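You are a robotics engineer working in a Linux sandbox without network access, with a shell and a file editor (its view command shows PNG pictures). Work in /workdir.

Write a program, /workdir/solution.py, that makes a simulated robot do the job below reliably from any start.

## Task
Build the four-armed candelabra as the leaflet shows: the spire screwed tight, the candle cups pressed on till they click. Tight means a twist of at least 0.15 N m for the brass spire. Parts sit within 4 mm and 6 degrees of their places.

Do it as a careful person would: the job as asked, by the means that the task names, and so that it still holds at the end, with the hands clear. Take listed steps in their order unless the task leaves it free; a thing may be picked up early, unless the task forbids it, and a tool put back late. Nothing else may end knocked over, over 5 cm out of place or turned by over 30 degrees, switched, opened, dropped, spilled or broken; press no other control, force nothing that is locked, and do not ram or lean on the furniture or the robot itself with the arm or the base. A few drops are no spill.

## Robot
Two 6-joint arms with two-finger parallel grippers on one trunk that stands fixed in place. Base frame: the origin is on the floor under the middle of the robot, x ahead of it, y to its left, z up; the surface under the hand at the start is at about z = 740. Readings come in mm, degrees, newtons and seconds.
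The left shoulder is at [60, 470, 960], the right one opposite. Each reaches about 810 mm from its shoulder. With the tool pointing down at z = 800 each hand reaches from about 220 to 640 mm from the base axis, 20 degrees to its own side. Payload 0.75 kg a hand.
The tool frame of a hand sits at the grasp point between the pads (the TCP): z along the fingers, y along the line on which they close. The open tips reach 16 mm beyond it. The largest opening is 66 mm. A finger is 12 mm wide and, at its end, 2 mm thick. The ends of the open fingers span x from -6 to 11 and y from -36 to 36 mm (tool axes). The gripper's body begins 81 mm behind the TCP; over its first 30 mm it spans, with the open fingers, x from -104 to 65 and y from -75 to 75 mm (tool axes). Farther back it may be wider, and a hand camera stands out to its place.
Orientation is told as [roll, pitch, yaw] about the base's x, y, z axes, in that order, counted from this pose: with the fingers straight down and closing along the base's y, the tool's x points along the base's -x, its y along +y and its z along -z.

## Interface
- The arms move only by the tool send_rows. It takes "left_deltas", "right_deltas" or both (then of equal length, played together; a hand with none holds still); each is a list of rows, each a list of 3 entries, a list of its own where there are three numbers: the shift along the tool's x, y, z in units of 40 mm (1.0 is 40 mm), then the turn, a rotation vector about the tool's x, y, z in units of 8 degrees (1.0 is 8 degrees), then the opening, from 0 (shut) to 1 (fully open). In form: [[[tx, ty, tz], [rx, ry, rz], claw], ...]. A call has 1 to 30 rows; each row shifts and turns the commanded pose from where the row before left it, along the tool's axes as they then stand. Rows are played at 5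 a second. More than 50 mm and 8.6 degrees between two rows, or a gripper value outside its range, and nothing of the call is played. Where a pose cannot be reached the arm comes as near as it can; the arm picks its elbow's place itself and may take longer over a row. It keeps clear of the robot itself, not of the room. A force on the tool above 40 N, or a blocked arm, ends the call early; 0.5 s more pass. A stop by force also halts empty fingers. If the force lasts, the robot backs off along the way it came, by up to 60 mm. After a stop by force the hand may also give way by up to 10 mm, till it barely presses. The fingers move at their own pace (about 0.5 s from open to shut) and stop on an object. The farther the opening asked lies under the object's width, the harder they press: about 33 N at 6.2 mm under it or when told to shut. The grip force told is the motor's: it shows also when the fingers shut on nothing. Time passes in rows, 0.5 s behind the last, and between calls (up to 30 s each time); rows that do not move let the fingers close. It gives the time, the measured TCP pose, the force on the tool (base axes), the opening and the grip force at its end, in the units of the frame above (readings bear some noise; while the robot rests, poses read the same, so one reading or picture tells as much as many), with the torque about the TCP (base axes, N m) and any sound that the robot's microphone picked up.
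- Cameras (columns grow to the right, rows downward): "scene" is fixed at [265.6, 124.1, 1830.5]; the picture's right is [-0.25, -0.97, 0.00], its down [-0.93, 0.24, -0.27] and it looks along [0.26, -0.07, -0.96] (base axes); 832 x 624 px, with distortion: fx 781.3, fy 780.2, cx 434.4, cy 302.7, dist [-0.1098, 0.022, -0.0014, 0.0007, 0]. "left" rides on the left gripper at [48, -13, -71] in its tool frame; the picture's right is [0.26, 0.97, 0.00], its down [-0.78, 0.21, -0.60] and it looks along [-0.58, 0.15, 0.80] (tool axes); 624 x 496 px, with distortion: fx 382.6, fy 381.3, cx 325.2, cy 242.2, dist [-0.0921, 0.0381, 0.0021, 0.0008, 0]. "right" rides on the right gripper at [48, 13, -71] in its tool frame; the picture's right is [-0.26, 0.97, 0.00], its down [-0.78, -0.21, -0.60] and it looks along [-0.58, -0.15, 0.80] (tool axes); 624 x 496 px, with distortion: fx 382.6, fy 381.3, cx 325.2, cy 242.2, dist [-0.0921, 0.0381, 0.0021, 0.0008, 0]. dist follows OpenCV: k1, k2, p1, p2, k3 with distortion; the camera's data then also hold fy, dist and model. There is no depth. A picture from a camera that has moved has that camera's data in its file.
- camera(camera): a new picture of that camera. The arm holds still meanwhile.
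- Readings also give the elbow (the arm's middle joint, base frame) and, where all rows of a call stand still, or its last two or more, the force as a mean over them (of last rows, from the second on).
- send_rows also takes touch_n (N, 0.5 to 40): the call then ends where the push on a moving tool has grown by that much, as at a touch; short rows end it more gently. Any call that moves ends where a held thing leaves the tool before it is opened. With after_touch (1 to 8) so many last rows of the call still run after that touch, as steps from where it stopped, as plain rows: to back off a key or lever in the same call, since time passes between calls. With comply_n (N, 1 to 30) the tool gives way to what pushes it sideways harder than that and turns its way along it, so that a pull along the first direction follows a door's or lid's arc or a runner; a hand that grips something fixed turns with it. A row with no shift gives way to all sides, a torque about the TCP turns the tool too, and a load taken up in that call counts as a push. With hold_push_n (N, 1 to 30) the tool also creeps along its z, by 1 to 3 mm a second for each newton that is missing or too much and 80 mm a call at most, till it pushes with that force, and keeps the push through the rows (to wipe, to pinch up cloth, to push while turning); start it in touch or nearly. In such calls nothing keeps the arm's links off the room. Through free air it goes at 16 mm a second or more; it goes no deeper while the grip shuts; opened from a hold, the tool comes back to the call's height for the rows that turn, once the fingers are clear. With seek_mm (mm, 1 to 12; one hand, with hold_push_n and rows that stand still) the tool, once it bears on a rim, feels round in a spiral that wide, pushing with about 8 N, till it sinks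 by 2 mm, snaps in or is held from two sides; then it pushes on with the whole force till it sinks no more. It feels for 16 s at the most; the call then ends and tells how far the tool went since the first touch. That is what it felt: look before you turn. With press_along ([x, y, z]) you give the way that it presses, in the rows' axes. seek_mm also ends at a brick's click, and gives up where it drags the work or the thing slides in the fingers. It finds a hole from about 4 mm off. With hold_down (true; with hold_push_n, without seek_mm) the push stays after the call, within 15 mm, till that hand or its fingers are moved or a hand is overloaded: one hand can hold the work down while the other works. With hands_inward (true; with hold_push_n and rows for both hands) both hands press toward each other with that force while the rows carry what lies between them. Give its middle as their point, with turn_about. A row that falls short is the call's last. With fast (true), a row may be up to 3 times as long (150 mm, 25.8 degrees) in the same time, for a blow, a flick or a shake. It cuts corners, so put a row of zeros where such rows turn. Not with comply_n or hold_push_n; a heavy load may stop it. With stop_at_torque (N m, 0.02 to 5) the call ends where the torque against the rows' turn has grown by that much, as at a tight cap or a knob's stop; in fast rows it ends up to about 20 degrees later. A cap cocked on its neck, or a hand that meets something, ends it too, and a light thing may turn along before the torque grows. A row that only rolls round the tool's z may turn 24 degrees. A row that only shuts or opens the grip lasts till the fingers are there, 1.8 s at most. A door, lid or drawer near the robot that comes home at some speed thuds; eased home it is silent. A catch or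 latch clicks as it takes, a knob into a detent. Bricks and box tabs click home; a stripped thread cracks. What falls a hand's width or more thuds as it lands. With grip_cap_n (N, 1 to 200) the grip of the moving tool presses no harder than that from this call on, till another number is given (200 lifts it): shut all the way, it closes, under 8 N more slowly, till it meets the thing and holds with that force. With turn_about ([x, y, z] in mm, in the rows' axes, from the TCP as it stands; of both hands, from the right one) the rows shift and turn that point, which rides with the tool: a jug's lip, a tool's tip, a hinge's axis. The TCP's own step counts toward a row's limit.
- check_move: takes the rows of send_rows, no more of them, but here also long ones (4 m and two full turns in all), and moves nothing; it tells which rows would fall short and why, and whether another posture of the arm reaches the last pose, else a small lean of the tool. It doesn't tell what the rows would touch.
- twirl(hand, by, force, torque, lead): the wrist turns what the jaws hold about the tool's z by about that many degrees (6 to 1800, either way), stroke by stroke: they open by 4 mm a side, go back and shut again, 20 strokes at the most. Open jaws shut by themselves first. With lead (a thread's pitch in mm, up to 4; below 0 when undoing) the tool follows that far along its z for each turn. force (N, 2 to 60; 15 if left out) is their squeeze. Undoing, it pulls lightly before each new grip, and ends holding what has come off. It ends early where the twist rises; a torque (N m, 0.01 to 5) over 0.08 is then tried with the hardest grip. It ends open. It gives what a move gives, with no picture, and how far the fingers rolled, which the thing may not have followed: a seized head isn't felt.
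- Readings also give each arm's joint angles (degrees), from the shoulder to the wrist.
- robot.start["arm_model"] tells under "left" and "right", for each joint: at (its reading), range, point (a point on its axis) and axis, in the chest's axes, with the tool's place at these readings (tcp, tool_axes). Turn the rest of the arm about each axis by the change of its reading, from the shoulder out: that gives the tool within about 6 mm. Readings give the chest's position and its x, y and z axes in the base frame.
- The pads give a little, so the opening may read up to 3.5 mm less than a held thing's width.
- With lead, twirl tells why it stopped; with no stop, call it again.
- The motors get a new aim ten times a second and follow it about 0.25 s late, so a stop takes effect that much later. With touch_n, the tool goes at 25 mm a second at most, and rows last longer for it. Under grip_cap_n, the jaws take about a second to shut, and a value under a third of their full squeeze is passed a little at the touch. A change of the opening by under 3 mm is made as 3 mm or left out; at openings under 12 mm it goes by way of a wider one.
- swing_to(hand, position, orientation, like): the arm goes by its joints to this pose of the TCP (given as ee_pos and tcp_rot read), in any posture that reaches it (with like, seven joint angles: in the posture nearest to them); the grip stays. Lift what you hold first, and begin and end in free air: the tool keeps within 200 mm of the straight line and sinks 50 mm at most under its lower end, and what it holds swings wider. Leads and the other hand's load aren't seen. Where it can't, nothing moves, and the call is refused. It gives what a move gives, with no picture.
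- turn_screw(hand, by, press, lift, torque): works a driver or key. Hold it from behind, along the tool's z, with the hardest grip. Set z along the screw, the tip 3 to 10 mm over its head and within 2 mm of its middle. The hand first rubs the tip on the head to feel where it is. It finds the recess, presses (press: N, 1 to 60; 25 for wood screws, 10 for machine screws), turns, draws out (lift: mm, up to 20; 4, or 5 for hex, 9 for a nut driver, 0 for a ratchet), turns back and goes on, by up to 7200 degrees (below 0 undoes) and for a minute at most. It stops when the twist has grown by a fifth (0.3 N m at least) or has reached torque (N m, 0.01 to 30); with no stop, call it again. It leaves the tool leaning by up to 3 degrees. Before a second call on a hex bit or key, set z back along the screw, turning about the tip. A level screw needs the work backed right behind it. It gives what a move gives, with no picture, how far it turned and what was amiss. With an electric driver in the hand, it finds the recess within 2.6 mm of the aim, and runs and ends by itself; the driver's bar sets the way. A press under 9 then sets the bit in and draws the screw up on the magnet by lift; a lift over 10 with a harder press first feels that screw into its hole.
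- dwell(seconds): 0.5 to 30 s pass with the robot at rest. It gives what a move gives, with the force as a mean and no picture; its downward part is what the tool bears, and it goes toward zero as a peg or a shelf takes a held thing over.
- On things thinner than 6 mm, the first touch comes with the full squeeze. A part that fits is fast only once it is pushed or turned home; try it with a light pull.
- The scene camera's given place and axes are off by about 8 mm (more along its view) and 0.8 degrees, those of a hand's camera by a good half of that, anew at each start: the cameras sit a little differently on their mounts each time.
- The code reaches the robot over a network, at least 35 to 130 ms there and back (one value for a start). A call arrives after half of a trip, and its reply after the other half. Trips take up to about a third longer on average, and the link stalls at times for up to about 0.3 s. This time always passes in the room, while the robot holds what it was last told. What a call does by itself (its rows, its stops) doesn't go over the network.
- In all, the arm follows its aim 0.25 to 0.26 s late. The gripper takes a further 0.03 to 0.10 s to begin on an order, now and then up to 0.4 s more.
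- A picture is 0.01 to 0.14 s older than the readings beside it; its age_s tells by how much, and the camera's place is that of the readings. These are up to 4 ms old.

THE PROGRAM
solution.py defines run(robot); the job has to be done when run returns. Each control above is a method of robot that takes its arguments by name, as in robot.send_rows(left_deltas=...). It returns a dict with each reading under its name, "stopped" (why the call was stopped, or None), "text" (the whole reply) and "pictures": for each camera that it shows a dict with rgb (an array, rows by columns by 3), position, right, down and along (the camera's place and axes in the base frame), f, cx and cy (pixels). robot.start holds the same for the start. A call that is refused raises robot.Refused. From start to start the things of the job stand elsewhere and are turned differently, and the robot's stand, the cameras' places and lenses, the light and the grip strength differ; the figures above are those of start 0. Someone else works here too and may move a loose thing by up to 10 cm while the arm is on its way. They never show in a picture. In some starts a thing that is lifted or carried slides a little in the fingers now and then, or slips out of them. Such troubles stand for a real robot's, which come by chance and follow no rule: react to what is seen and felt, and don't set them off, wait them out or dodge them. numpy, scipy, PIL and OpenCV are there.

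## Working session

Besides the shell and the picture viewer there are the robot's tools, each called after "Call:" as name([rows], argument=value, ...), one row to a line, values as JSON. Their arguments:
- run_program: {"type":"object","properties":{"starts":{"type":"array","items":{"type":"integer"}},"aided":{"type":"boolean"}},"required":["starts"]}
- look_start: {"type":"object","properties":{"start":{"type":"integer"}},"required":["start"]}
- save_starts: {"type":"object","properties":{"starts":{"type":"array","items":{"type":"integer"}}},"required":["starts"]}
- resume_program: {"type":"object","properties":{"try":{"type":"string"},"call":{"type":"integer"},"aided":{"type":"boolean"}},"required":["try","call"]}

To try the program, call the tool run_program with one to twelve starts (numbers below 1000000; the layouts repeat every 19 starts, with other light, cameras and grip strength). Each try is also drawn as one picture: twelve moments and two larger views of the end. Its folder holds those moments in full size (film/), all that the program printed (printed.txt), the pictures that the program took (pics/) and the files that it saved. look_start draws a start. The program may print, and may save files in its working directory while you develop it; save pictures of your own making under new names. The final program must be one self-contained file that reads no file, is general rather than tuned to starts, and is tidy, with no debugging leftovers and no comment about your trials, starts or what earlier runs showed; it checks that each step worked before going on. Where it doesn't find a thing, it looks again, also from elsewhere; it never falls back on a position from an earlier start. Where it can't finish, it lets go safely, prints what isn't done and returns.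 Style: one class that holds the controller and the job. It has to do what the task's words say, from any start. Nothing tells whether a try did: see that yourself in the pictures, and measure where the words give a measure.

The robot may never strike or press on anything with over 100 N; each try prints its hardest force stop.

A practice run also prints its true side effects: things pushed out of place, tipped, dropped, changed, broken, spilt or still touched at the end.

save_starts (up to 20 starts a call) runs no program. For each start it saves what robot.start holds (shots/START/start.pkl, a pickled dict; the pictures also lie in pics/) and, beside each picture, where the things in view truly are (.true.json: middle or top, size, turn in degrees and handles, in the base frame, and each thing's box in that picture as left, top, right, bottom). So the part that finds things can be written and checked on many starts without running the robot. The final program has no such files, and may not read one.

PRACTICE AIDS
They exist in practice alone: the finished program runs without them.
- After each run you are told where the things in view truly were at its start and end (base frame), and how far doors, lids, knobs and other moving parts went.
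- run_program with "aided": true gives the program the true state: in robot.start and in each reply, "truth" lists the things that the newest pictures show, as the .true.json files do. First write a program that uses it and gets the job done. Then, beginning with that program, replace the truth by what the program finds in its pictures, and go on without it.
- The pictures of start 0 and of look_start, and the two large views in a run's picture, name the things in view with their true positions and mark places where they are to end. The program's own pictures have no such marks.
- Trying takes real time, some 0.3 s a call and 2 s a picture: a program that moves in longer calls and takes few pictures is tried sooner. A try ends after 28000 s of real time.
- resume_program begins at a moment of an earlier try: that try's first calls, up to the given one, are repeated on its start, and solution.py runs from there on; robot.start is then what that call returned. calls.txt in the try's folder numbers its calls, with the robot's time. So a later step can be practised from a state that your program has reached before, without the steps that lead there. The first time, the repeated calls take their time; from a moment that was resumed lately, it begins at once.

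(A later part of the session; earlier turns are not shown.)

```bash
cd /workdir && ls && ls src dev && wc -l src/*.py dev/harness.py && cat dev/mk.sh && cat src/a_kin.py src/b_cam.py
```

```text
__pycache__
dev
pics
runs
shots
solution.py
src
start0
surv
view
dev:
__pycache__
an1.py
base.py
calall.py
calls.py
carve.py
col.py
col2.py
core.py
design.py
ed.py
exp1.py
exp2.py
exp3.py
exp4.py
exp5.py
exp6.py
exp7.py
f1.py
f2.py
f3.py
f4.py
f5.py
figs.py
fitkin.py
harness.py
k2.py
k3.py
k4.py
m1.py
mk.sh
mont.py
mont2.py
p1.py
p2.py
p3.py
p4.py
p5.py
r1.py
r2.py
s1.py
s2.py
sfm.py
shapefit.py
sheet.py
show.py
t1.py
t2.py
t3.py
top.py
u.py

src:
a_kin.py
b_cam.py
c_shape.py
c_sparts.py
d_fit.py
e_find.py
f_room.py
m_ctl.py
n_plan.py
o_job.py
   157 src/a_kin.py
   110 src/b_cam.py
    96 src/c_shape.py
    39 src/c_sparts.py
   212 src/d_fit.py
   215 src/e_find.py
   186 src/f_room.py
   209 src/m_ctl.py
   220 src/n_plan.py
   351 src/o_job.py
    99 dev/harness.py
  1894 total
#!/bin/bash
cd /workdir; cat src/[a-y]_*.py > dev/core.py
if [ -n "$1" ]; then (echo 'import os; os.environ["OPENBLAS_NUM_THREADS"]="1"'; cat dev/core.py dev/harness.py "$@") > solution.py; else cat dev/core.py src/z_run.py > solution.py; fi
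python3 -m py_compile solution.py
"""Builds the four-armed candelabra with two soft arms and three cameras.

The robot first calibrates its joints and cameras from its own pictures. It then finds the
parts by fitting their outlines to the pictures, and assembles them in the leaflet's order.
Lengths are in mm, angles in radians; a pose is a 4 x 4 matrix in the base frame.
"""
from copy import copy
from functools import cache, partial
from types import SimpleNamespace

import cv2
import numpy as np
from scipy import ndimage, sparse
from scipy.interpolate import CubicSpline
from scipy.spatial import ConvexHull, cKDTree
from scipy.spatial.transform import Rotation

rad, invert = np.radians, np.linalg.inv
HANDS = ("left", "right")
SIDE = {"left": -1, "right": 1}
OTHER = {"left": "right", "right": "left"}
UP = np.array([0.0, 0.0, 1.0])
TABLE = 740.0
OPEN = 66.0

# ---------------------------------------------------------------- poses


def unit(v):
    v = np.asarray(v, float)
    return v / np.maximum(np.linalg.norm(v, axis=-1, keepdims=True), 1e-12)


def norm(v):
    return np.linalg.norm(v, axis=-1)


def turn(axis, angle):
    """Poses that turn about the x (0), y (1) or z (2) axis."""
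    angle = np.asarray(angle, float)
    out = np.tile(np.eye(4), angle.shape + (1, 1))
    i, j = (axis + 1) % 3, (axis + 2) % 3
    out[..., i, i] = out[..., j, j] = np.cos(angle)
    out[..., j, i] = np.sin(angle)
    out[..., i, j] = -np.sin(angle)
    return out


def shift(x, y, z):
    x, y, z = np.broadcast_arrays(x, y, z)
    out = np.tile(np.eye(4), x.shape + (1, 1))
    out[..., :3, 3] = np.stack([x, y, z], -1)
    return out


def pose_of(rotation, place):
    out = shift(*place)
    out[:3, :3] = rotation
    return out


def facing(z, x, place):
    """The pose with this z axis whose x axis is nearest to x."""
    z = unit(z)
    x = unit(x - z * np.dot(x, z))
    return pose_of(np.column_stack([x, np.cross(z, x), z]), place)


def carry(pose, points):
    return points @ np.swapaxes(pose[..., :3, :3], -1, -2) + pose[..., None, :3, 3]


def nudged(pose, step):
    """The pose shifted by step[:3] and turned about its origin by step[3:], in base axes."""
    return pose_of(Rotation.from_rotvec(step[3:]).as_matrix() @ pose[:3, :3], pose[:3, 3] + step[:3])


def step_between(start, end):
    spin = Rotation.from_matrix(end[:3, :3] @ start[:3, :3].T).as_rotvec()
    return np.r_[end[:3, 3] - start[:3, 3], spin]


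def angle_between(a, b):
    return np.arccos(np.clip(np.sum(unit(a) * unit(b), -1), -1, 1))


# ---------------------------------------------------------------- the arms

UPPER_ARM, ELBOW_CRANK, FOREARM, HAND_LENGTH = 305.9, rad(11.23), 300.0, 199.75
JOINT_MIN = rad([-170, -100, 16, -171, 8, -171])
JOINT_MAX = rad([170, 69.5, 174, 171, 122, 171])
FINGERS_DOWN = np.diag([-1.0, 1.0, -1.0])


def shoulder(hand):
    return np.array([60.0, -470.0 * SIDE[hand], 960.0])


def links(hand, q):
    """Poses of the elbow, the wrist and the tool for joint angles q (..., 6)."""
    q, s = np.asarray(q, float), SIDE[hand]
    crank = shift(UPPER_ARM * np.sin(ELBOW_CRANK), 0, UPPER_ARM * np.cos(ELBOW_CRANK))
    elbow = shift(*shoulder(hand)) @ turn(2, s * q[..., 0]) @ turn(1, q[..., 1]) @ crank
    elbow = elbow @ turn(1, q[..., 2] - np.pi / 2)
    wrist = elbow @ shift(FOREARM, 0, 0) @ turn(0, s * q[..., 3])
    tool = wrist @ turn(1, q[..., 4]) @ turn(0, s * q[..., 5]) @ shift(HAND_LENGTH, 0, 0)
    return elbow, wrist, tool @ turn(1, np.pi / 2)


def forward(hand, q):
    return links(hand, q)[2]


def inverse(hand, tool):
    """Joint angles for tool poses, with the wrist bent forward; NaN beyond the arm's length."""
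    s = SIDE[hand]
    w = tool[..., :3, 3] - HAND_LENGTH * tool[..., :3, 2] - shoulder(hand)
    bearing, r, d = np.arctan2(w[..., 1], w[..., 0]), norm(w[..., :2]), norm(w)
    with np.errstate(invalid="ignore"):
        at_shoulder = np.arccos((UPPER_ARM**2 + d**2 - FOREARM**2) / (2 * UPPER_ARM * d))
        at_elbow = np.arccos((UPPER_ARM**2 + FOREARM**2 - d**2) / (2 * UPPER_ARM * FOREARM))
    q2 = np.arctan2(r, w[..., 2]) - at_shoulder - ELBOW_CRANK
    q3 = np.pi - at_elbow + ELBOW_CRANK
    m = turn(1, np.pi / 2 - q2 - q3) @ turn(2, -bearing) @ tool @ turn(1, -np.pi / 2)
    q4, q6 = np.arctan2(m[..., 1, 0], -m[..., 2, 0]), np.arctan2(m[..., 0, 1], m[..., 0, 2])
    q5 = np.arccos(np.clip(m[..., 0, 0], -1, 1))
    return np.stack([s * bearing, q2, q3, s * q4, q5, s * q6], -1)


def jacobian(hand, q):
    """How the tool's place and turn follow each joint (6 x 6)."""
    tool, moved = forward(hand, q), forward(hand, q + 1e-5 * np.eye(6))
    return np.column_stack([step_between(tool, m) for m in moved]) / 1e-5


def gravity_torque(hand, q, load=0.0):
    """Rough torque on each joint, in N m, of the arm's own weight and of so many kg at the tool."""
    def energy(angles):
        elbow, wrist, tool = links(hand, angles)
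        gripper = tool[..., 2, 3] - 110 * tool[..., 2, 2] - 8 * tool[..., 2, 0]
        return 9.81e-3 * (0.83 * elbow[..., 2, 3] + 0.48 * wrist[..., 2, 3] + 0.7 * gripper + load * tool[..., 2, 3])
    q = np.asarray(q, float)[..., None, :]
    return (energy(q) - energy(q + 1e-4 * np.eye(6))) / 1e-4


def read_pose(reply, hand):
    spin = Rotation.from_euler("xyz", reply[hand + "_tcp_rot"], degrees=True).as_matrix()
    return pose_of(spin @ FINGERS_DOWN, reply[hand + "_ee_pos"])


def read_joints(reply, hand):
    """Motor angles, refined beyond their rounding by the finer reading of the tool's place."""
    q = rad(np.delete(reply[hand + "_joint angles"], 2))
    weight = 1 / np.r_[[0.07] * 3, rad([0.04] * 9)]
    lever = np.vstack([jacobian(hand, q), np.eye(6)])
    miss = np.r_[step_between(forward(hand, q), read_pose(reply, hand)), np.zeros(6)]
    return q + np.linalg.lstsq(lever * weight[:, None], miss * weight, rcond=None)[0]


# ---------------------------------------------------------------- cameras and calibration


def project(view, points):
    """Pixels and depths of points in the base frame."""
    local = (points - view.pose[:3, 3]) @ view.pose[:3, :3]
    depth = local[..., 2]
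    x, y = (np.clip(local[..., i] / np.maximum(depth, 1.0), -1.5, 1.5) for i in (0, 1))
    k1, k2, p1, p2, k3 = view.dist
    r2 = x * x + y * y
    gain = 1 + r2 * (k1 + r2 * (k2 + r2 * k3))
    u = x * gain + 2 * p1 * x * y + p2 * (r2 + 2 * x * x)
    v = y * gain + 2 * p2 * x * y + p1 * (r2 + 2 * y * y)
    return np.stack([u * view.lens[0, 0] + view.lens[0, 2], v * view.lens[1, 1] + view.lens[1, 2]], -1), depth


def undistort(view, pixels):
    pixels = np.asarray(pixels, float).reshape(-1, 1, 2)
    return cv2.undistortPointsIter(pixels, view.lens, view.dist, None, None, (3, 30, 1e-9))[:, 0]


def told_camera_pose(picture):
    return facing(np.array(picture["along"]), np.array(picture["right"]), picture["position"])


def keypoints(view):
    grey = cv2.cvtColor(view.rgb, cv2.COLOR_RGB2GRAY)
    marks, codes = cv2.SIFT_create(1500, contrastThreshold=0.012).detectAndCompute(grey, None)
    pixels = np.array([m.pt for m in marks]) - 0.25
    return pixels, undistort(view, pixels), np.sqrt(codes / codes.sum(1, keepdims=True))


def feature_tracks(views):
    """Marks seen in several views: view index, track index and ideal image point of each sighting."""
    marks = [keypoints(v) for v in views]
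    first = np.cumsum([0] + [len(m[0]) for m in marks])
    pairs = []
    for i, (pixels_a, rays_a, codes_a) in enumerate(marks):
        for j, (pixels_b, rays_b, codes_b) in enumerate(marks[:i]):
            likeness = codes_a @ codes_b.T
            a, b = np.arange(len(codes_a)), likeness.argmax(1)
            mutual, best = likeness.argmax(0)[b] == a, likeness[a, b]
            likeness[a, b] = 0
            keep = mutual & (1 - best < 0.6 * (1 - likeness.max(1))) & (norm(pixels_a - pixels_b[b]) > 3)
            a, b = a[keep], b[keep]
            if len(a) < 16:
                continue
            _, fits = cv2.findEssentialMat(rays_a[a], rays_b[b], np.eye(3), cv2.RANSAC, 0.999, 0.002)
            if fits is not None and fits.sum() >= 14:
                pairs.append(np.c_[a + first[i], b + first[j]][fits[:, 0] > 0])
    pairs = np.concatenate(pairs)
    graph = sparse.coo_matrix((np.ones(len(pairs)), pairs.T), (first[-1],) * 2)
    track = sparse.csgraph.connected_components(graph, directed=False)[1]
    view = np.repeat(np.arange(len(views)), np.diff(first))
    sightings = np.bincount(track)
    distinct = np.bincount(np.unique(np.c_[track, view], axis=0)[:, 0])
    keep = ((sightings >= 2) & (sightings == distinct))[track]
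    rays = np.concatenate([m[1] for m in marks])
    return view[keep], np.unique(track[keep], return_inverse=True)[1], rays[keep]


def adjust_bundle(views, cameras_at, spread):
    """Finds the errors (of this prior spread) under which cameras_at(errors) makes the views agree.

    Returns the errors, their covariance, the marks' places and each view's count of sightings."""
    view, track, rays = feature_tracks(views)
    count, size, focal = len(views), len(spread), np.array([v.lens[0, 0] for v in views])[view]
    errors, jitter = np.zeros(size), np.zeros((count, 6))
    prior = 1 / np.r_[spread, np.tile(np.r_[[0.25] * 3, rad([0.05] * 3)], count)] ** 2
    poses = cameras_at(errors)
    sight = unit(np.einsum("nij,nj->ni", poses[view, :3, :3], np.c_[rays, np.ones(len(rays))]))
    across = np.eye(3) - sight[:, :, None] * sight[:, None]
    normal, pull = np.tile(1e-3 * np.eye(3), (track.max() + 1, 1, 1)), np.tile([0.65, 0, 0.78], (track.max() + 1, 1))
    np.add.at(normal, track, across)
    np.add.at(pull, track, np.einsum("nij,nj->ni", across, poses[view, :3, 3]))
    places = np.linalg.solve(normal, pull[..., None])[..., 0]
    rows = np.arange(len(view) + 1)
    for sweep in range(36):
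        bare = cameras_at(errors)
        if sweep % 6 == 0:
            lever = np.column_stack([np.ravel([step_between(a, b) for a, b in zip(bare, cameras_at(errors + e))])
                                     for e in 1e-5 * np.eye(size)]) / 1e-5
            lever = np.hstack([lever, np.eye(6 * count)])
        poses = np.array([nudged(p, j) for p, j in zip(bare, jitter)])[view]
        offset = places[track] - poses[:, :3, 3]
        local = np.einsum("nji,nj->ni", poses[:, :3, :3], offset)
        depth = np.maximum(local[:, 2:], 30)
        miss = (local[:, :2] / depth - rays) * focal[:, None]
        weight = 1 / (0.35 * np.sqrt(1 + (norm(miss) / max(0.5, 30 * 0.8**sweep)) ** 2))
        slope = np.concatenate([np.tile(np.eye(2), (len(view), 1, 1)), -(local[:, :2] / depth)[..., None]], 2)
        by_place = slope @ np.swapaxes(poses[:, :3, :3], 1, 2) * (focal * weight / depth[:, 0])[:, None, None]
        by_camera = np.concatenate([-by_place, np.cross(by_place, offset[:, None])], 2)
        miss_weighted = (miss * weight[:, None]).ravel()
        cam = sparse.bsr_matrix((by_camera, view, rows), (2 * len(view), 6 * count)).tocsr()
        mark = sparse.bsr_matrix((by_place, track, rows), (2 * len(view), places.size)).tocsr()
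        normal = np.tile(2e-4 * np.eye(3), (len(places), 1, 1))
        np.add.at(normal, track, np.swapaxes(by_place, 1, 2) @ by_place)
        loose = sparse.bsr_matrix((np.linalg.inv(normal), np.arange(len(places)), np.arange(len(places) + 1)))
        tie, mark_pull = cam.T @ mark, mark.T @ miss_weighted
        stiffness = lever.T @ (cam.T @ cam - tie @ loose @ tie.T).toarray() @ lever + np.diag(prior)
        pull = lever.T @ (cam.T @ miss_weighted - tie @ (loose @ mark_pull)) + prior * np.r_[errors, jitter.ravel()]
        step = -np.linalg.solve(stiffness, pull)
        errors, jitter = errors + step[:size], jitter + step[size:].reshape(-1, 6)
        places = places - (loose @ (mark_pull + tie.T @ (lever @ step))).reshape(-1, 3)
    good = norm(miss) < 1
    sure = np.bincount(track[good], minlength=len(places)) >= 3
    return SimpleNamespace(errors=errors, covariance=np.linalg.inv(stiffness)[:size, :size], marks=places[sure],
                           sightings=np.bincount(view[good], minlength=count), jitter=jitter)
```

```bash
cd /workdir && cat src/c_shape.py src/c_sparts.py src/d_fit.py
```

```text
# ---------------------------------------------------------------- shapes of the parts

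GRAIN = 0.9


def lattice(*axes):
    return np.stack(np.meshgrid(*axes, indexing="ij"), -1).reshape(-1, len(axes))


def skin(rings, square=False, grain=GRAIN):
    """Surface points and normals of rings: centre (3), axis (3), radius, radial and axial normal."""
    count = 4 * (1.7 * rings[:, 6] / grain + 1).astype(int)
    angle = np.concatenate([2 * np.pi * (np.arange(n) + 0.5) / n for n in count])[:, None]
    rings = np.repeat(rings, count, 0)
    spoke = out = np.cos(angle) * np.cross([0, 1, 0], rings[:, 3:6]) + np.sin(angle) * [0, 1, 0]
    if square:
        spoke = spoke / np.abs(spoke).max(1, keepdims=True)
        out = np.trunc(spoke)
    return rings[:, :3] + rings[:, 6:7] * spoke, rings[:, 7:8] * out + rings[:, 8:9] * rings[:, 3:6]


def turned(profile, at=(0, 0, 0), square=False):
    """A round or square solid from its outline (radius, height, radius, ...), from the bottom up."""
    def rings_of(places, normals):
        return np.c_[np.outer(places[:, 1], UP) + at, np.tile(UP, (len(places), 1)), places[:, 0], normals]

    profile = np.reshape(profile, (-1, 2)).astype(float)
    sides = np.diff(profile, axis=0)
    outward = unit(sides) @ [[0, -1], [1, 0]]
    count = (norm(sides) / GRAIN).astype(int) + 1
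    places = np.concatenate([np.linspace(a, a + d, 2 * n + 1)[1::2] for a, d, n in zip(profile, sides, count)])
    rings = rings_of(places, np.repeat(outward, count, 0))
    convex = np.sum(sides[1:] * outward[:-1], 1) < 0
    corners, before = skin(rings_of(profile[1:-1], outward[:-1])[convex], square)
    creases = [np.c_[corners, before, skin(rings_of(profile[1:-1], outward[1:])[convex], square)[1]]]
    walls = rings[rings[:, 7] > 0.2]
    for x, y in [(1, 1), (1, -1), (-1, 1), (-1, -1)] * square:
        faces = [np.outer(walls[:, 7], way) + np.outer(walls[:, 8], UP) for way in ([x, 0, 0], [0, y, 0])]
        creases.append(np.hstack([walls[:, :3] + np.outer(walls[:, 6], [x, y, 0])] + faces))
    return SimpleNamespace(skin=np.hstack(skin(rings, square)), creases=np.vstack(creases),
                           rings=walls[:0] if square else walls)


def tube(path, radius):
    """A bent rod through these (x, z) points."""
    path = np.insert(np.reshape(path, (-1, 2)), 1, 0, axis=1).astype(float)
    along = np.r_[0, np.cumsum(norm(np.diff(path, axis=0)))]
    curve, marks = CubicSpline(along, path), np.arange(0, along[-1], GRAIN)
    rings = np.c_[curve(marks), unit(curve(marks, 1)), np.tile([radius, 1, 0], (len(marks), 1))]
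    return SimpleNamespace(skin=np.hstack(skin(rings)), creases=np.zeros((0, 9)), rings=rings)


def bar(low, high, grain=GRAIN):
    """A box between two corners."""
    points = lattice(*[np.linspace(a, b, int((b - a) / grain) + 2) for a, b in zip(low, high)])
    out = (points == high).astype(float) - (points == low)
    faces = np.abs(out).sum(1)
    edges = out[faces == 2]
    first = edges * (np.abs(edges).cumsum(1) == 1)
    return SimpleNamespace(skin=np.c_[points, unit(out)][faces > 0], rings=np.zeros((0, 9)),
                           creases=np.c_[points[faces == 2], first, edges - first])


def moved(piece, pose):
    def move(table):
        turned_columns = [table[:, i:i + 3] @ pose[:3, :3].T for i in range(3, min(table.shape[1], 9), 3)]
        return np.hstack([carry(pose, table[:, :3])] + turned_columns)
    return SimpleNamespace(skin=move(piece.skin), creases=move(piece.creases),
                           rings=np.c_[move(piece.rings[:, :6]), piece.rings[:, 6:]])


def cropped(piece, centre, radius):
    return SimpleNamespace(**{key: table[norm(table[:, :3] - centre) < radius] for key, table in vars(piece).items()})


def thinned(points, spacing):
    return points[np.sort(np.unique(np.floor(points[:, :3] / spacing) @ [1e8, 1e4, 1], return_index=True)[1])]


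def solid(pieces, folds=1, rod=False):
    """Joins pieces. It looks the same after so many turns about z (0: round), and may have the steel rod on z.

    The core lies just under the skin and tells what the solid hides."""
    shape = SimpleNamespace(**{key: np.vstack([getattr(p, key) for p in pieces]) for key in ("skin", "creases", "rings")},
                            folds=folds, rod=rod)
    shape.core = thinned(shape.skin[:, :3] - 1.3 * shape.skin[:, 3:], 0.9).astype(np.float32)
    shape.cloud, shape.screen = thinned(shape.skin, 2.5), thinned(shape.core, 2.0)
    shape.inner = (shape.cloud[:, :3] - 2 * shape.cloud[:, 3:])[::len(shape.cloud) // 120 + 1]
    low, high = shape.cloud[:, :3].min(0), shape.cloud[:, :3].max(0)
    shape.middle = (low + high) / 2
    shape.reach = norm(shape.cloud[:, :3] - shape.middle).max()
    return shape


SOCKET, PIN, TENON = 29.0, 72.0, 22.0
QUARTERS = turn(2, np.arange(4) * np.pi / 2)
TRAY_HALF, FELT, RIM = np.array([120.3, 360.3]), 12.0, 7.2
RACK_PLACE, RACK_HOLES = shift(-10, 250, 46), (-75, -25, 25, 75)
PEGS = [(85, -140 - 60 * i, 3, 12) for i in range(4)] + [(95, 90, 3, 12), (90, 150, 4, 12), (75, 235, 4, 14), (80, 320, 4, 14)] \
    + [(x, y, 6, 15) for x in (-80, 5) for y in (-190, -280)]


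def make_tray():
    (x, y), pegs = TRAY_HALF, [turned([r, 0, r, h, 0, h], (x, y, FELT)) for x, y, r, h in PEGS]
    rims = [bar((x - RIM, -y, 0), (x, y, FELT), 2), bar((-x, y - RIM, 0), (x, y, FELT), 2)]
    return solid(rims + [moved(rim, QUARTERS[2]) for rim in rims] + pegs + [moved(SHAPES["rack"], RACK_PLACE)])


def make_shapes():
    def hole(x, y, z, half):
        return turned([half + 1, z, half, z, half, z - 1], (x, y, 0), square=True)

    socket = [turned([0, 0, 9.4, 0, 9.4, 26.7, 0, 26.7], (SOCKET, 0, 0)), hole(SOCKET, 0, 26.7, 4.2), bar((12, -3, 6), (20.5, 3, 22.5))]
    return dict(
        rack=solid([bar((-12, -95, -32), (12, 95, 0), 1.2)] + [hole(0, y, 0, 4.4) for y in RACK_HOLES], folds=2),
        foot=solid([turned([0, 0, 62.5, 0, 62.5, 6, 61.5, 8.5, 55, 11, 45, 18, 28, 25, 15.5, 29.5, 15.3, 34, 0, 34]),
                    turned([3.5, 34, 3.5, 164, 2.4, 171], square=True), turned([3, 169, 3, 186, 0, 186])], folds=4, rod=True),
        stem=solid([turned([5, 1, 5, 0, 14, 0, 14.3, 3, 10.8, 5.8, 10.1, 9.7, 15.3, 15, 18, 21.3, 18.7, 27.7, 17, 34.8, 12.9, 45.8,
                            9.8, 55, 9.8, 59, 12.6, 63.5, 13.4, 66, 5, 66, 5, 65])], folds=0),
        hub=solid([turned([0, 0, 12.4, 0, 12.4, 40, 0, 40]), hole(0, 0, 40, 3.7)]
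                  + [moved(piece, quarter) for quarter in QUARTERS for piece in socket], folds=4),
        knop=solid([turned([4.9, 1, 4.9, 0, 12, 0, 12, 3, 9.7, 5.5, 13.2, 12, 14.3, 17, 13.2, 22, 9.7, 28.5, 12, 31, 12, 34,
                            4.9, 34, 4.9, 33])], folds=0),
        spire=solid([turned([3.4, 1, 3.4, 0, 11.2, 0, 11.2, 14, 6.3, 19.7, 9.3, 26.3, 8.5, 29, 4.2, 36, 2.9, 46, 0.7, 58, 0, 58])],
                    folds=0),
        arm=solid([turned([0, -22, 3.1, -22, 4, -20.5, 4, 0], square=True),
                   turned([0, 0, 7, 0, 7, 3.5, 6.5, 5.5, 6.5, 20.4, 4.4, 25, 1.5, 27.7, 0, 27.7]),
                   tube([6, 14.8, 16, 18.1, 25, 14.1, 30.1, 6.6, 33.9, -2, 41.2, -11.6, 52, -15, 62.4, -11.2, 69.5, -3.7, 72, 4.7], 3.5),
                   turned([3.5, 4.7, 6.7, 9, 6.8, 20, 9.4, 24, 9.4, 24.6, 3.5, 24.6, 3.5, 42, 1.3, 45.4, 0, 45.4], (PIN, 0, 0))],
                  folds=1),
        pan=solid([turned([4.3, 1, 4.3, 0, 10, 0, 18, 3, 24.1, 8.5, 24.1, 9, 18, 5, 7.9, 3, 7.9, 10, 4.3, 10, 4.3, 9])], folds=0),
        cup=solid([turned([4.5, 1, 4.5, 0, 8.8, 0, 8.8, 3.6, 6.9, 7, 7.6, 12.2, 12.4, 16.5, 12.7, 33.3, 15.6, 37.3, 15.6, 38, 11.6, 38,
                           10.3, 33, 10, 19, 0, 19])], folds=0))


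# ---------------------------------------------------------------- the robot's own shape


def block(*slices):
    """A convex block through rectangles (z, x from, x to, y from, y to): its planes and its surface."""
    corners = np.array([[x, y, s[0]] for s in slices for x in s[1:3] for y in s[3:5]], float)
    hull = ConvexHull(corners)
    a, b = (w.ravel() for w in np.meshgrid(*[np.linspace(0, 1, 120)] * 2))
    surface = np.concatenate(np.c_[a, b, 1 - a - b][a + b <= 1] @ corners[hull.simplices])
    return SimpleNamespace(planes=np.unique(hull.equations.round(6), axis=0).astype(np.float32), corners=corners,
                           surface=np.vstack([corners, surface]))


FINGER_SLICES = np.array([[15.5, -1.5, 8, 0, 2.2], [-35, -22, 22, 3.5, 25], [-52, -29, 30, 5, 28], [-75, -23, 23, 5, 31]])
FINGERS = block(*FINGER_SLICES), block(*FINGER_SLICES * [1, 1, 1, -1, -1])
GRIPPER = (block([-73, -30, 30, -78, 78], [-105, -30, 30, -78, 78]),
           block([-84, -40, 30, -30, 30], [-228, -32, 32, -32, 32]),
           block([-95, -122, -40, -30, 30], [-143, -122, -40, -30, 30]),
           block([-68, 42, 60, -24, 24], [-82, 28, 67, -26, 26], [-96, 28, 60, -24, 24]))
FOREARM_BLOCK = block([-35, -FOREARM, 20, -36, 36], [45, -FOREARM, 20, -36, 36])
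UPPER_BLOCK = block([-45, -UPPER_ARM, 35, -48, 48], [45, -UPPER_ARM, 35, -48, 48])


def hand_blocks(tool, gap):
    return [(f, tool @ shift(0, side * gap / 2, 0)) for f, side in zip(FINGERS, (1, -1))] + [(b, tool) for b in GRIPPER]


def arm_blocks(hand, q, gap):
    """The blocks of one arm, each with its pose."""
    elbow, wrist, tool = links(hand, q)
    upper = elbow @ turn(1, ELBOW_CRANK - np.asarray(q)[..., 2])
    return hand_blocks(tool, gap) + [(FOREARM_BLOCK, wrist), (UPPER_BLOCK, upper)]


def behind_blocks(eye, points, blocks, margin):
    """Which points these blocks hide from the eye."""
    hidden = np.zeros(len(points), bool)
    for shape, pose in blocks:
        normals = shape.planes[:, :3] @ pose[:3, :3].T
        height = normals @ (eye - pose[:3, 3]) + shape.planes[:, 3] - margin
        slope = (points - eye) @ normals.T + 1e-9
        enter = np.where(slope < 0, -height / slope, 0).max(1)
        hidden |= (enter < np.where(slope > 0, -height / slope, 1).min(1)) & (enter > 0) & (enter < 1)
    return hidden


def behind_points(eye, points, cover, cell):
    """Which points a cloud that is dense on cells of this size hides from the eye."""
    way = points.mean(0) - eye
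    frame = facing(way, np.array([0.31, 0.52, 0.79]), eye)[:3, :3].astype(np.float32)
    a, b = (points - eye) @ frame, (cover - eye.astype(np.float32)) @ frame
    cells_a, cells_b = (np.floor(p[:, :2] * (norm(way) / cell / np.maximum(p[:, 2:], 20))).astype(int) for p in (a, b))
    low, size = cells_a.min(0) - 1, np.ptp(cells_a, axis=0) + 3
    nearest = np.full(size[0] * size[1], np.inf, np.float32)
    np.minimum.at(nearest, np.clip(cells_b - low, 0, size - 1) @ [size[1], 1], b[:, 2])
    return nearest[(cells_a - low) @ [size[1], 1]] < a[:, 2] - 1.5 * cell


def in_sight(view, points, cover=None, margin=1.0):
    """Which points lie in the picture, hidden neither by the robot nor by the covering cloud."""
    pixels, depth = project(view, points)
    seen = (depth > 30) & np.all((pixels > 4) & (pixels < np.array(view.rgb.shape[1::-1]) - 5), 1)
    if seen.any():
        seen[seen] = ~behind_blocks(view.pose[:3, 3], points[seen], view.blocks, margin)
    if seen.any() and cover is not None and len(cover):
        seen[seen] = ~behind_points(view.pose[:3, 3], points[seen], cover, 3.0)
    return seen


# ---------------------------------------------------------------- fitting outlines


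def outline(shape, eye, budget):
    """Edge points seen from the eye (in the shape's frame), the way across each, and which bound the brass."""
    centre, axis, (radius, radial, axial) = shape.rings[:, :3], shape.rings[:, 3:6], shape.rings[:, 6:].T
    height = np.sum((eye - centre) * axis, 1)
    toward = eye - centre - height[:, None] * axis
    cosine = (radial * radius - axial * height) / (radial * norm(toward) + 1e-9)
    sine, valid = np.sqrt(1 - np.clip(cosine, -1, 1) ** 2), np.abs(cosine) < 1
    points, across = [], []
    for side in (1, -1):
        spoke = cosine[:, None] * unit(toward) + side * sine[:, None] * np.cross(axis, unit(toward))
        points.append((centre + radius[:, None] * spoke)[valid])
        across.append((radial[:, None] * spoke + axial[:, None] * axis)[valid])
    place, first, second = shape.creases[:, :3], shape.creases[:, 3:6], shape.creases[:, 6:]
    front_a, front_b = (np.einsum("ij,ij->i", eye - place, n) > 0 for n in (first, second))
    outer = front_a ^ front_b
    keep = outer | (front_a & (np.einsum("ij,ij->i", first, second) < 0.5))
    way = unit(np.cross(np.cross(first[keep], second[keep]), eye - place[keep]))
    across.append(way * np.sign(np.sum(way * (first + second)[keep], 1, keepdims=True)))
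    points, across = np.vstack(points + [place[keep]]), np.vstack(across)
    outer = np.r_[np.ones(2 * valid.sum(), bool), outer[keep]] & ~(shape.rod & (norm(points[:, :2]) < 5.2) & (points[:, 2] < 187))
    pick = np.flatnonzero(~behind_points(eye, points, shape.core, 1.1))
    pick = pick[::len(pick) // budget + 1]
    return points[pick], across[pick], outer[pick]


def sample(image, pixels):
    return cv2.remap(image, pixels.astype(np.float32), None, cv2.INTER_LINEAR, borderMode=cv2.BORDER_REPLICATE)


def find_edges(view, shape, pose, span, cover, budget):
    """Searches the picture across the shape's edges, up to span mm to each side."""
    eye = view.pose[:3, 3]
    points, across, outer = outline(shape, carry(invert(pose), eye[None])[0], budget)
    points, across = carry(pose, points), across @ pose[:3, :3].T
    seen = in_sight(view, points, cover)
    if seen.sum() < 6:
        return None
    points, across, outer = points[seen], across[seen], outer[seen]
    pixels, depth = project(view, points)
    step = project(view, points + 0.1 * across)[0] - pixels
    pixel = 0.1 / norm(step)
    count = int(np.clip(span / pixel.mean(), 2, 30)) + 2
    offsets = np.arange(-count, count + 1.0)
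    lines = sample(colour_maps(view), pixels[:, None] + offsets[:, None] * unit(step)[:, None])
    change = lines[:, 2:] - lines[:, :-2]
    strength = norm(change[..., :3])
    left, top, right = strength[:, :-2], strength[:, 1:-1], strength[:, 2:]
    place = offsets[2:-2] + np.clip(0.5 * (left - right) / (left + right - 2 * top - 1e-6), -0.5, 0.5)
    merit = (top >= left) * (top > right) * top**2 / (top**2 + (0.25 * lines[:, 2:-2, 0] + 2) ** 2)
    brass_inside = np.abs(lines[:, :-4, 3]) - np.abs(lines[:, 4:, 3])
    merit *= np.where(outer[:, None], np.clip(0.6 + brass_inside, 0.15, 1), 0.6)
    return SimpleNamespace(points=points, across=across, pixel=pixel, place=place * pixel[:, None], merit=merit)


def belief(shape, pose, spread, pivot=None):
    """A shape's likely pose, and how far it may be off (mm, radians) along and about the pivot's axes."""
    pivot = pose @ shift(*shape.middle) if pivot is None else pivot
    return SimpleNamespace(shape=shape, pose=pose, pivot=pivot, on_pivot=invert(pivot) @ pose, motion=np.eye(4),
                           spread=np.repeat(spread, 6 // len(spread)), support=0.0, count=0, views=[])


def fit(beliefs, views, spans, cover, slacks=None, budget=220):
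    """Refines the poses till the shapes' edges lie on the pictures' edges.

    Each camera may be out of place by its slack. Each belief gets its support, the share of its
    edge points that found an edge, and its doubt, the covariance of its motion. Returns the first."""
    views, first_view = [copy(v) for v in views], 6 * len(beliefs)
    prior = 1 / np.concatenate([b.spread for b in beliefs] + [np.repeat(slacks or [0.2] * len(views), 3)]) ** 2
    offsets, stiffness = np.zeros((len(views), 3)), np.diag(prior)
    for span in spans:
        found = []
        for i, b in enumerate(beliefs):
            screen = np.vstack([cover] + [carry(o.pose, o.shape.screen) for o in beliefs if o is not b]).astype(np.float32)
            for j, view in enumerate(views):
                edges = find_edges(view, b.shape, b.pose, span, screen, budget)
                if edges:
                    across, arm = edges.across @ b.pivot[:3, :3], carry(invert(b.pivot), edges.points) - b.motion[:3, 3]
                    edges.lever, edges.owner = np.zeros((len(arm), len(prior))), np.full(len(arm), i)
                    edges.lever[:, 6 * i:6 * i + 6] = np.c_[across, np.cross(arm, across)]
                    edges.lever[:, first_view + 3 * j:first_view + 3 * j + 3] = -edges.across
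                    found.append(edges)
        if not found:
            break
        width = max(e.place.shape[1] for e in found)
        place, merit = (np.vstack([np.pad(getattr(e, key), ((0, 0), (0, width - e.place.shape[1]))) for e in found])
                        for key in ("place", "merit"))
        pixel, lever, owner = (np.concatenate([getattr(e, key) for e in found]) for key in ("pixel", "lever", "owner"))
        strayed = np.concatenate([step_between(np.eye(4), b.motion) for b in beliefs] + [offsets.ravel()])
        rows, step, noise = np.arange(len(pixel)), np.zeros(len(prior)), np.hypot(0.6 * pixel, 0.2)
        for leeway in span * np.array([0.6, 0.4, 0.3, 0.2, 0.12, 0.06, 0]):
            miss = place - (lever @ step)[:, None]
            chance = merit / (1 + (miss / np.hypot(noise, leeway)[:, None]) ** 2 / 2) ** 2
            best = chance.argmax(1)
            weight = chance[rows, best] / (8 * noise**2)
            stiffness = lever.T @ (lever * weight[:, None]) + np.diag(prior)
            step = np.linalg.solve(stiffness, lever.T @ (weight * place[rows, best]) - prior * strayed)
        for i, b in enumerate(beliefs):
            b.motion, b.count = nudged(b.motion, step[6 * i:6 * i + 6]), np.sum(owner == i)
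            b.pose, b.support = b.pivot @ b.motion @ b.on_pivot, chance[owner == i].max(1).sum() / max(b.count, 1)
        for view, offset, more in zip(views, offsets, step[first_view:].reshape(-1, 3)):
            offset += more
            view.pose = shift(*more) @ view.pose
    for i, b in enumerate(beliefs):
        b.doubt, b.views = np.linalg.inv(stiffness)[6 * i:6 * i + 6, 6 * i:6 * i + 6], views
    return beliefs[0]


CONTRASTS = np.array([[0.2, 0.2, 0.2], [0, 2, -2], [2, -2, 0]])


def colour_ratios(rgb):
    """Logarithmic brightness, warmth (red over green) and yellowness (green over blue)."""
    red, green, blue = np.moveaxis(np.log(cv2.GaussianBlur(rgb.astype(np.float32), (0, 0), 0.7) + 6), 2, 0)
    return (red + green + blue) / 3, red - green, green - blue


def colour_cast(views):
    """A camera's cast, from how the wooden table looks to it."""
    _, warm, yellow = colour_ratios(np.vstack([v.rgb[::3, ::3] for v in views]))
    wood = (np.abs(warm - 0.22) < 0.1) & (np.abs(yellow - 0.2) < 0.1)
    return float(np.median(warm[wood])) - 0.21, float(np.median(yellow[wood])) - 0.2


def colour_maps(view):
    """Per pixel: three colour measures for edges, and how much it looks like brass (1) or copper (-1)."""
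    if not view.maps:
        bright, warm, yellow = colour_ratios(view.rgb)
        warm, yellow = warm - view.cast[0], yellow - view.cast[1]
        border = np.interp(warm, [-0.5, -0.25, -0.08, -0.02, 0.03, 0.12, 0.2, 0.3, 0.45],
                           [0.4, 0.35, 0.28, 0.12, 0.12, 0.28, 0.37, 0.44, 0.7])
        brass = np.clip(0.5 + (yellow - border) / 0.07, 0, 1) * np.clip((bright - 3.2) * 2, 0, 1)
        brass = np.maximum(brass, 0.5 * (view.rgb.min(2) > 235))
        copper = np.clip((warm - 0.2 - 0.35 * np.maximum(yellow, 0.2)) / 0.06, 0, 1) * np.clip((bright - 3.2) * 2, 0, 1)
        disc = cv2.getStructuringElement(cv2.MORPH_ELLIPSE, (11, 11))
        brass = np.where(bright > 4.9, cv2.morphologyEx(brass, cv2.MORPH_CLOSE, disc), brass)
        contrast = cv2.transform(cv2.GaussianBlur(view.rgb.astype(np.float32), (0, 0), 0.7), CONTRASTS)
        view.maps.append(np.dstack([contrast, brass - copper]).astype(np.float32))
    return view.maps[0]
```

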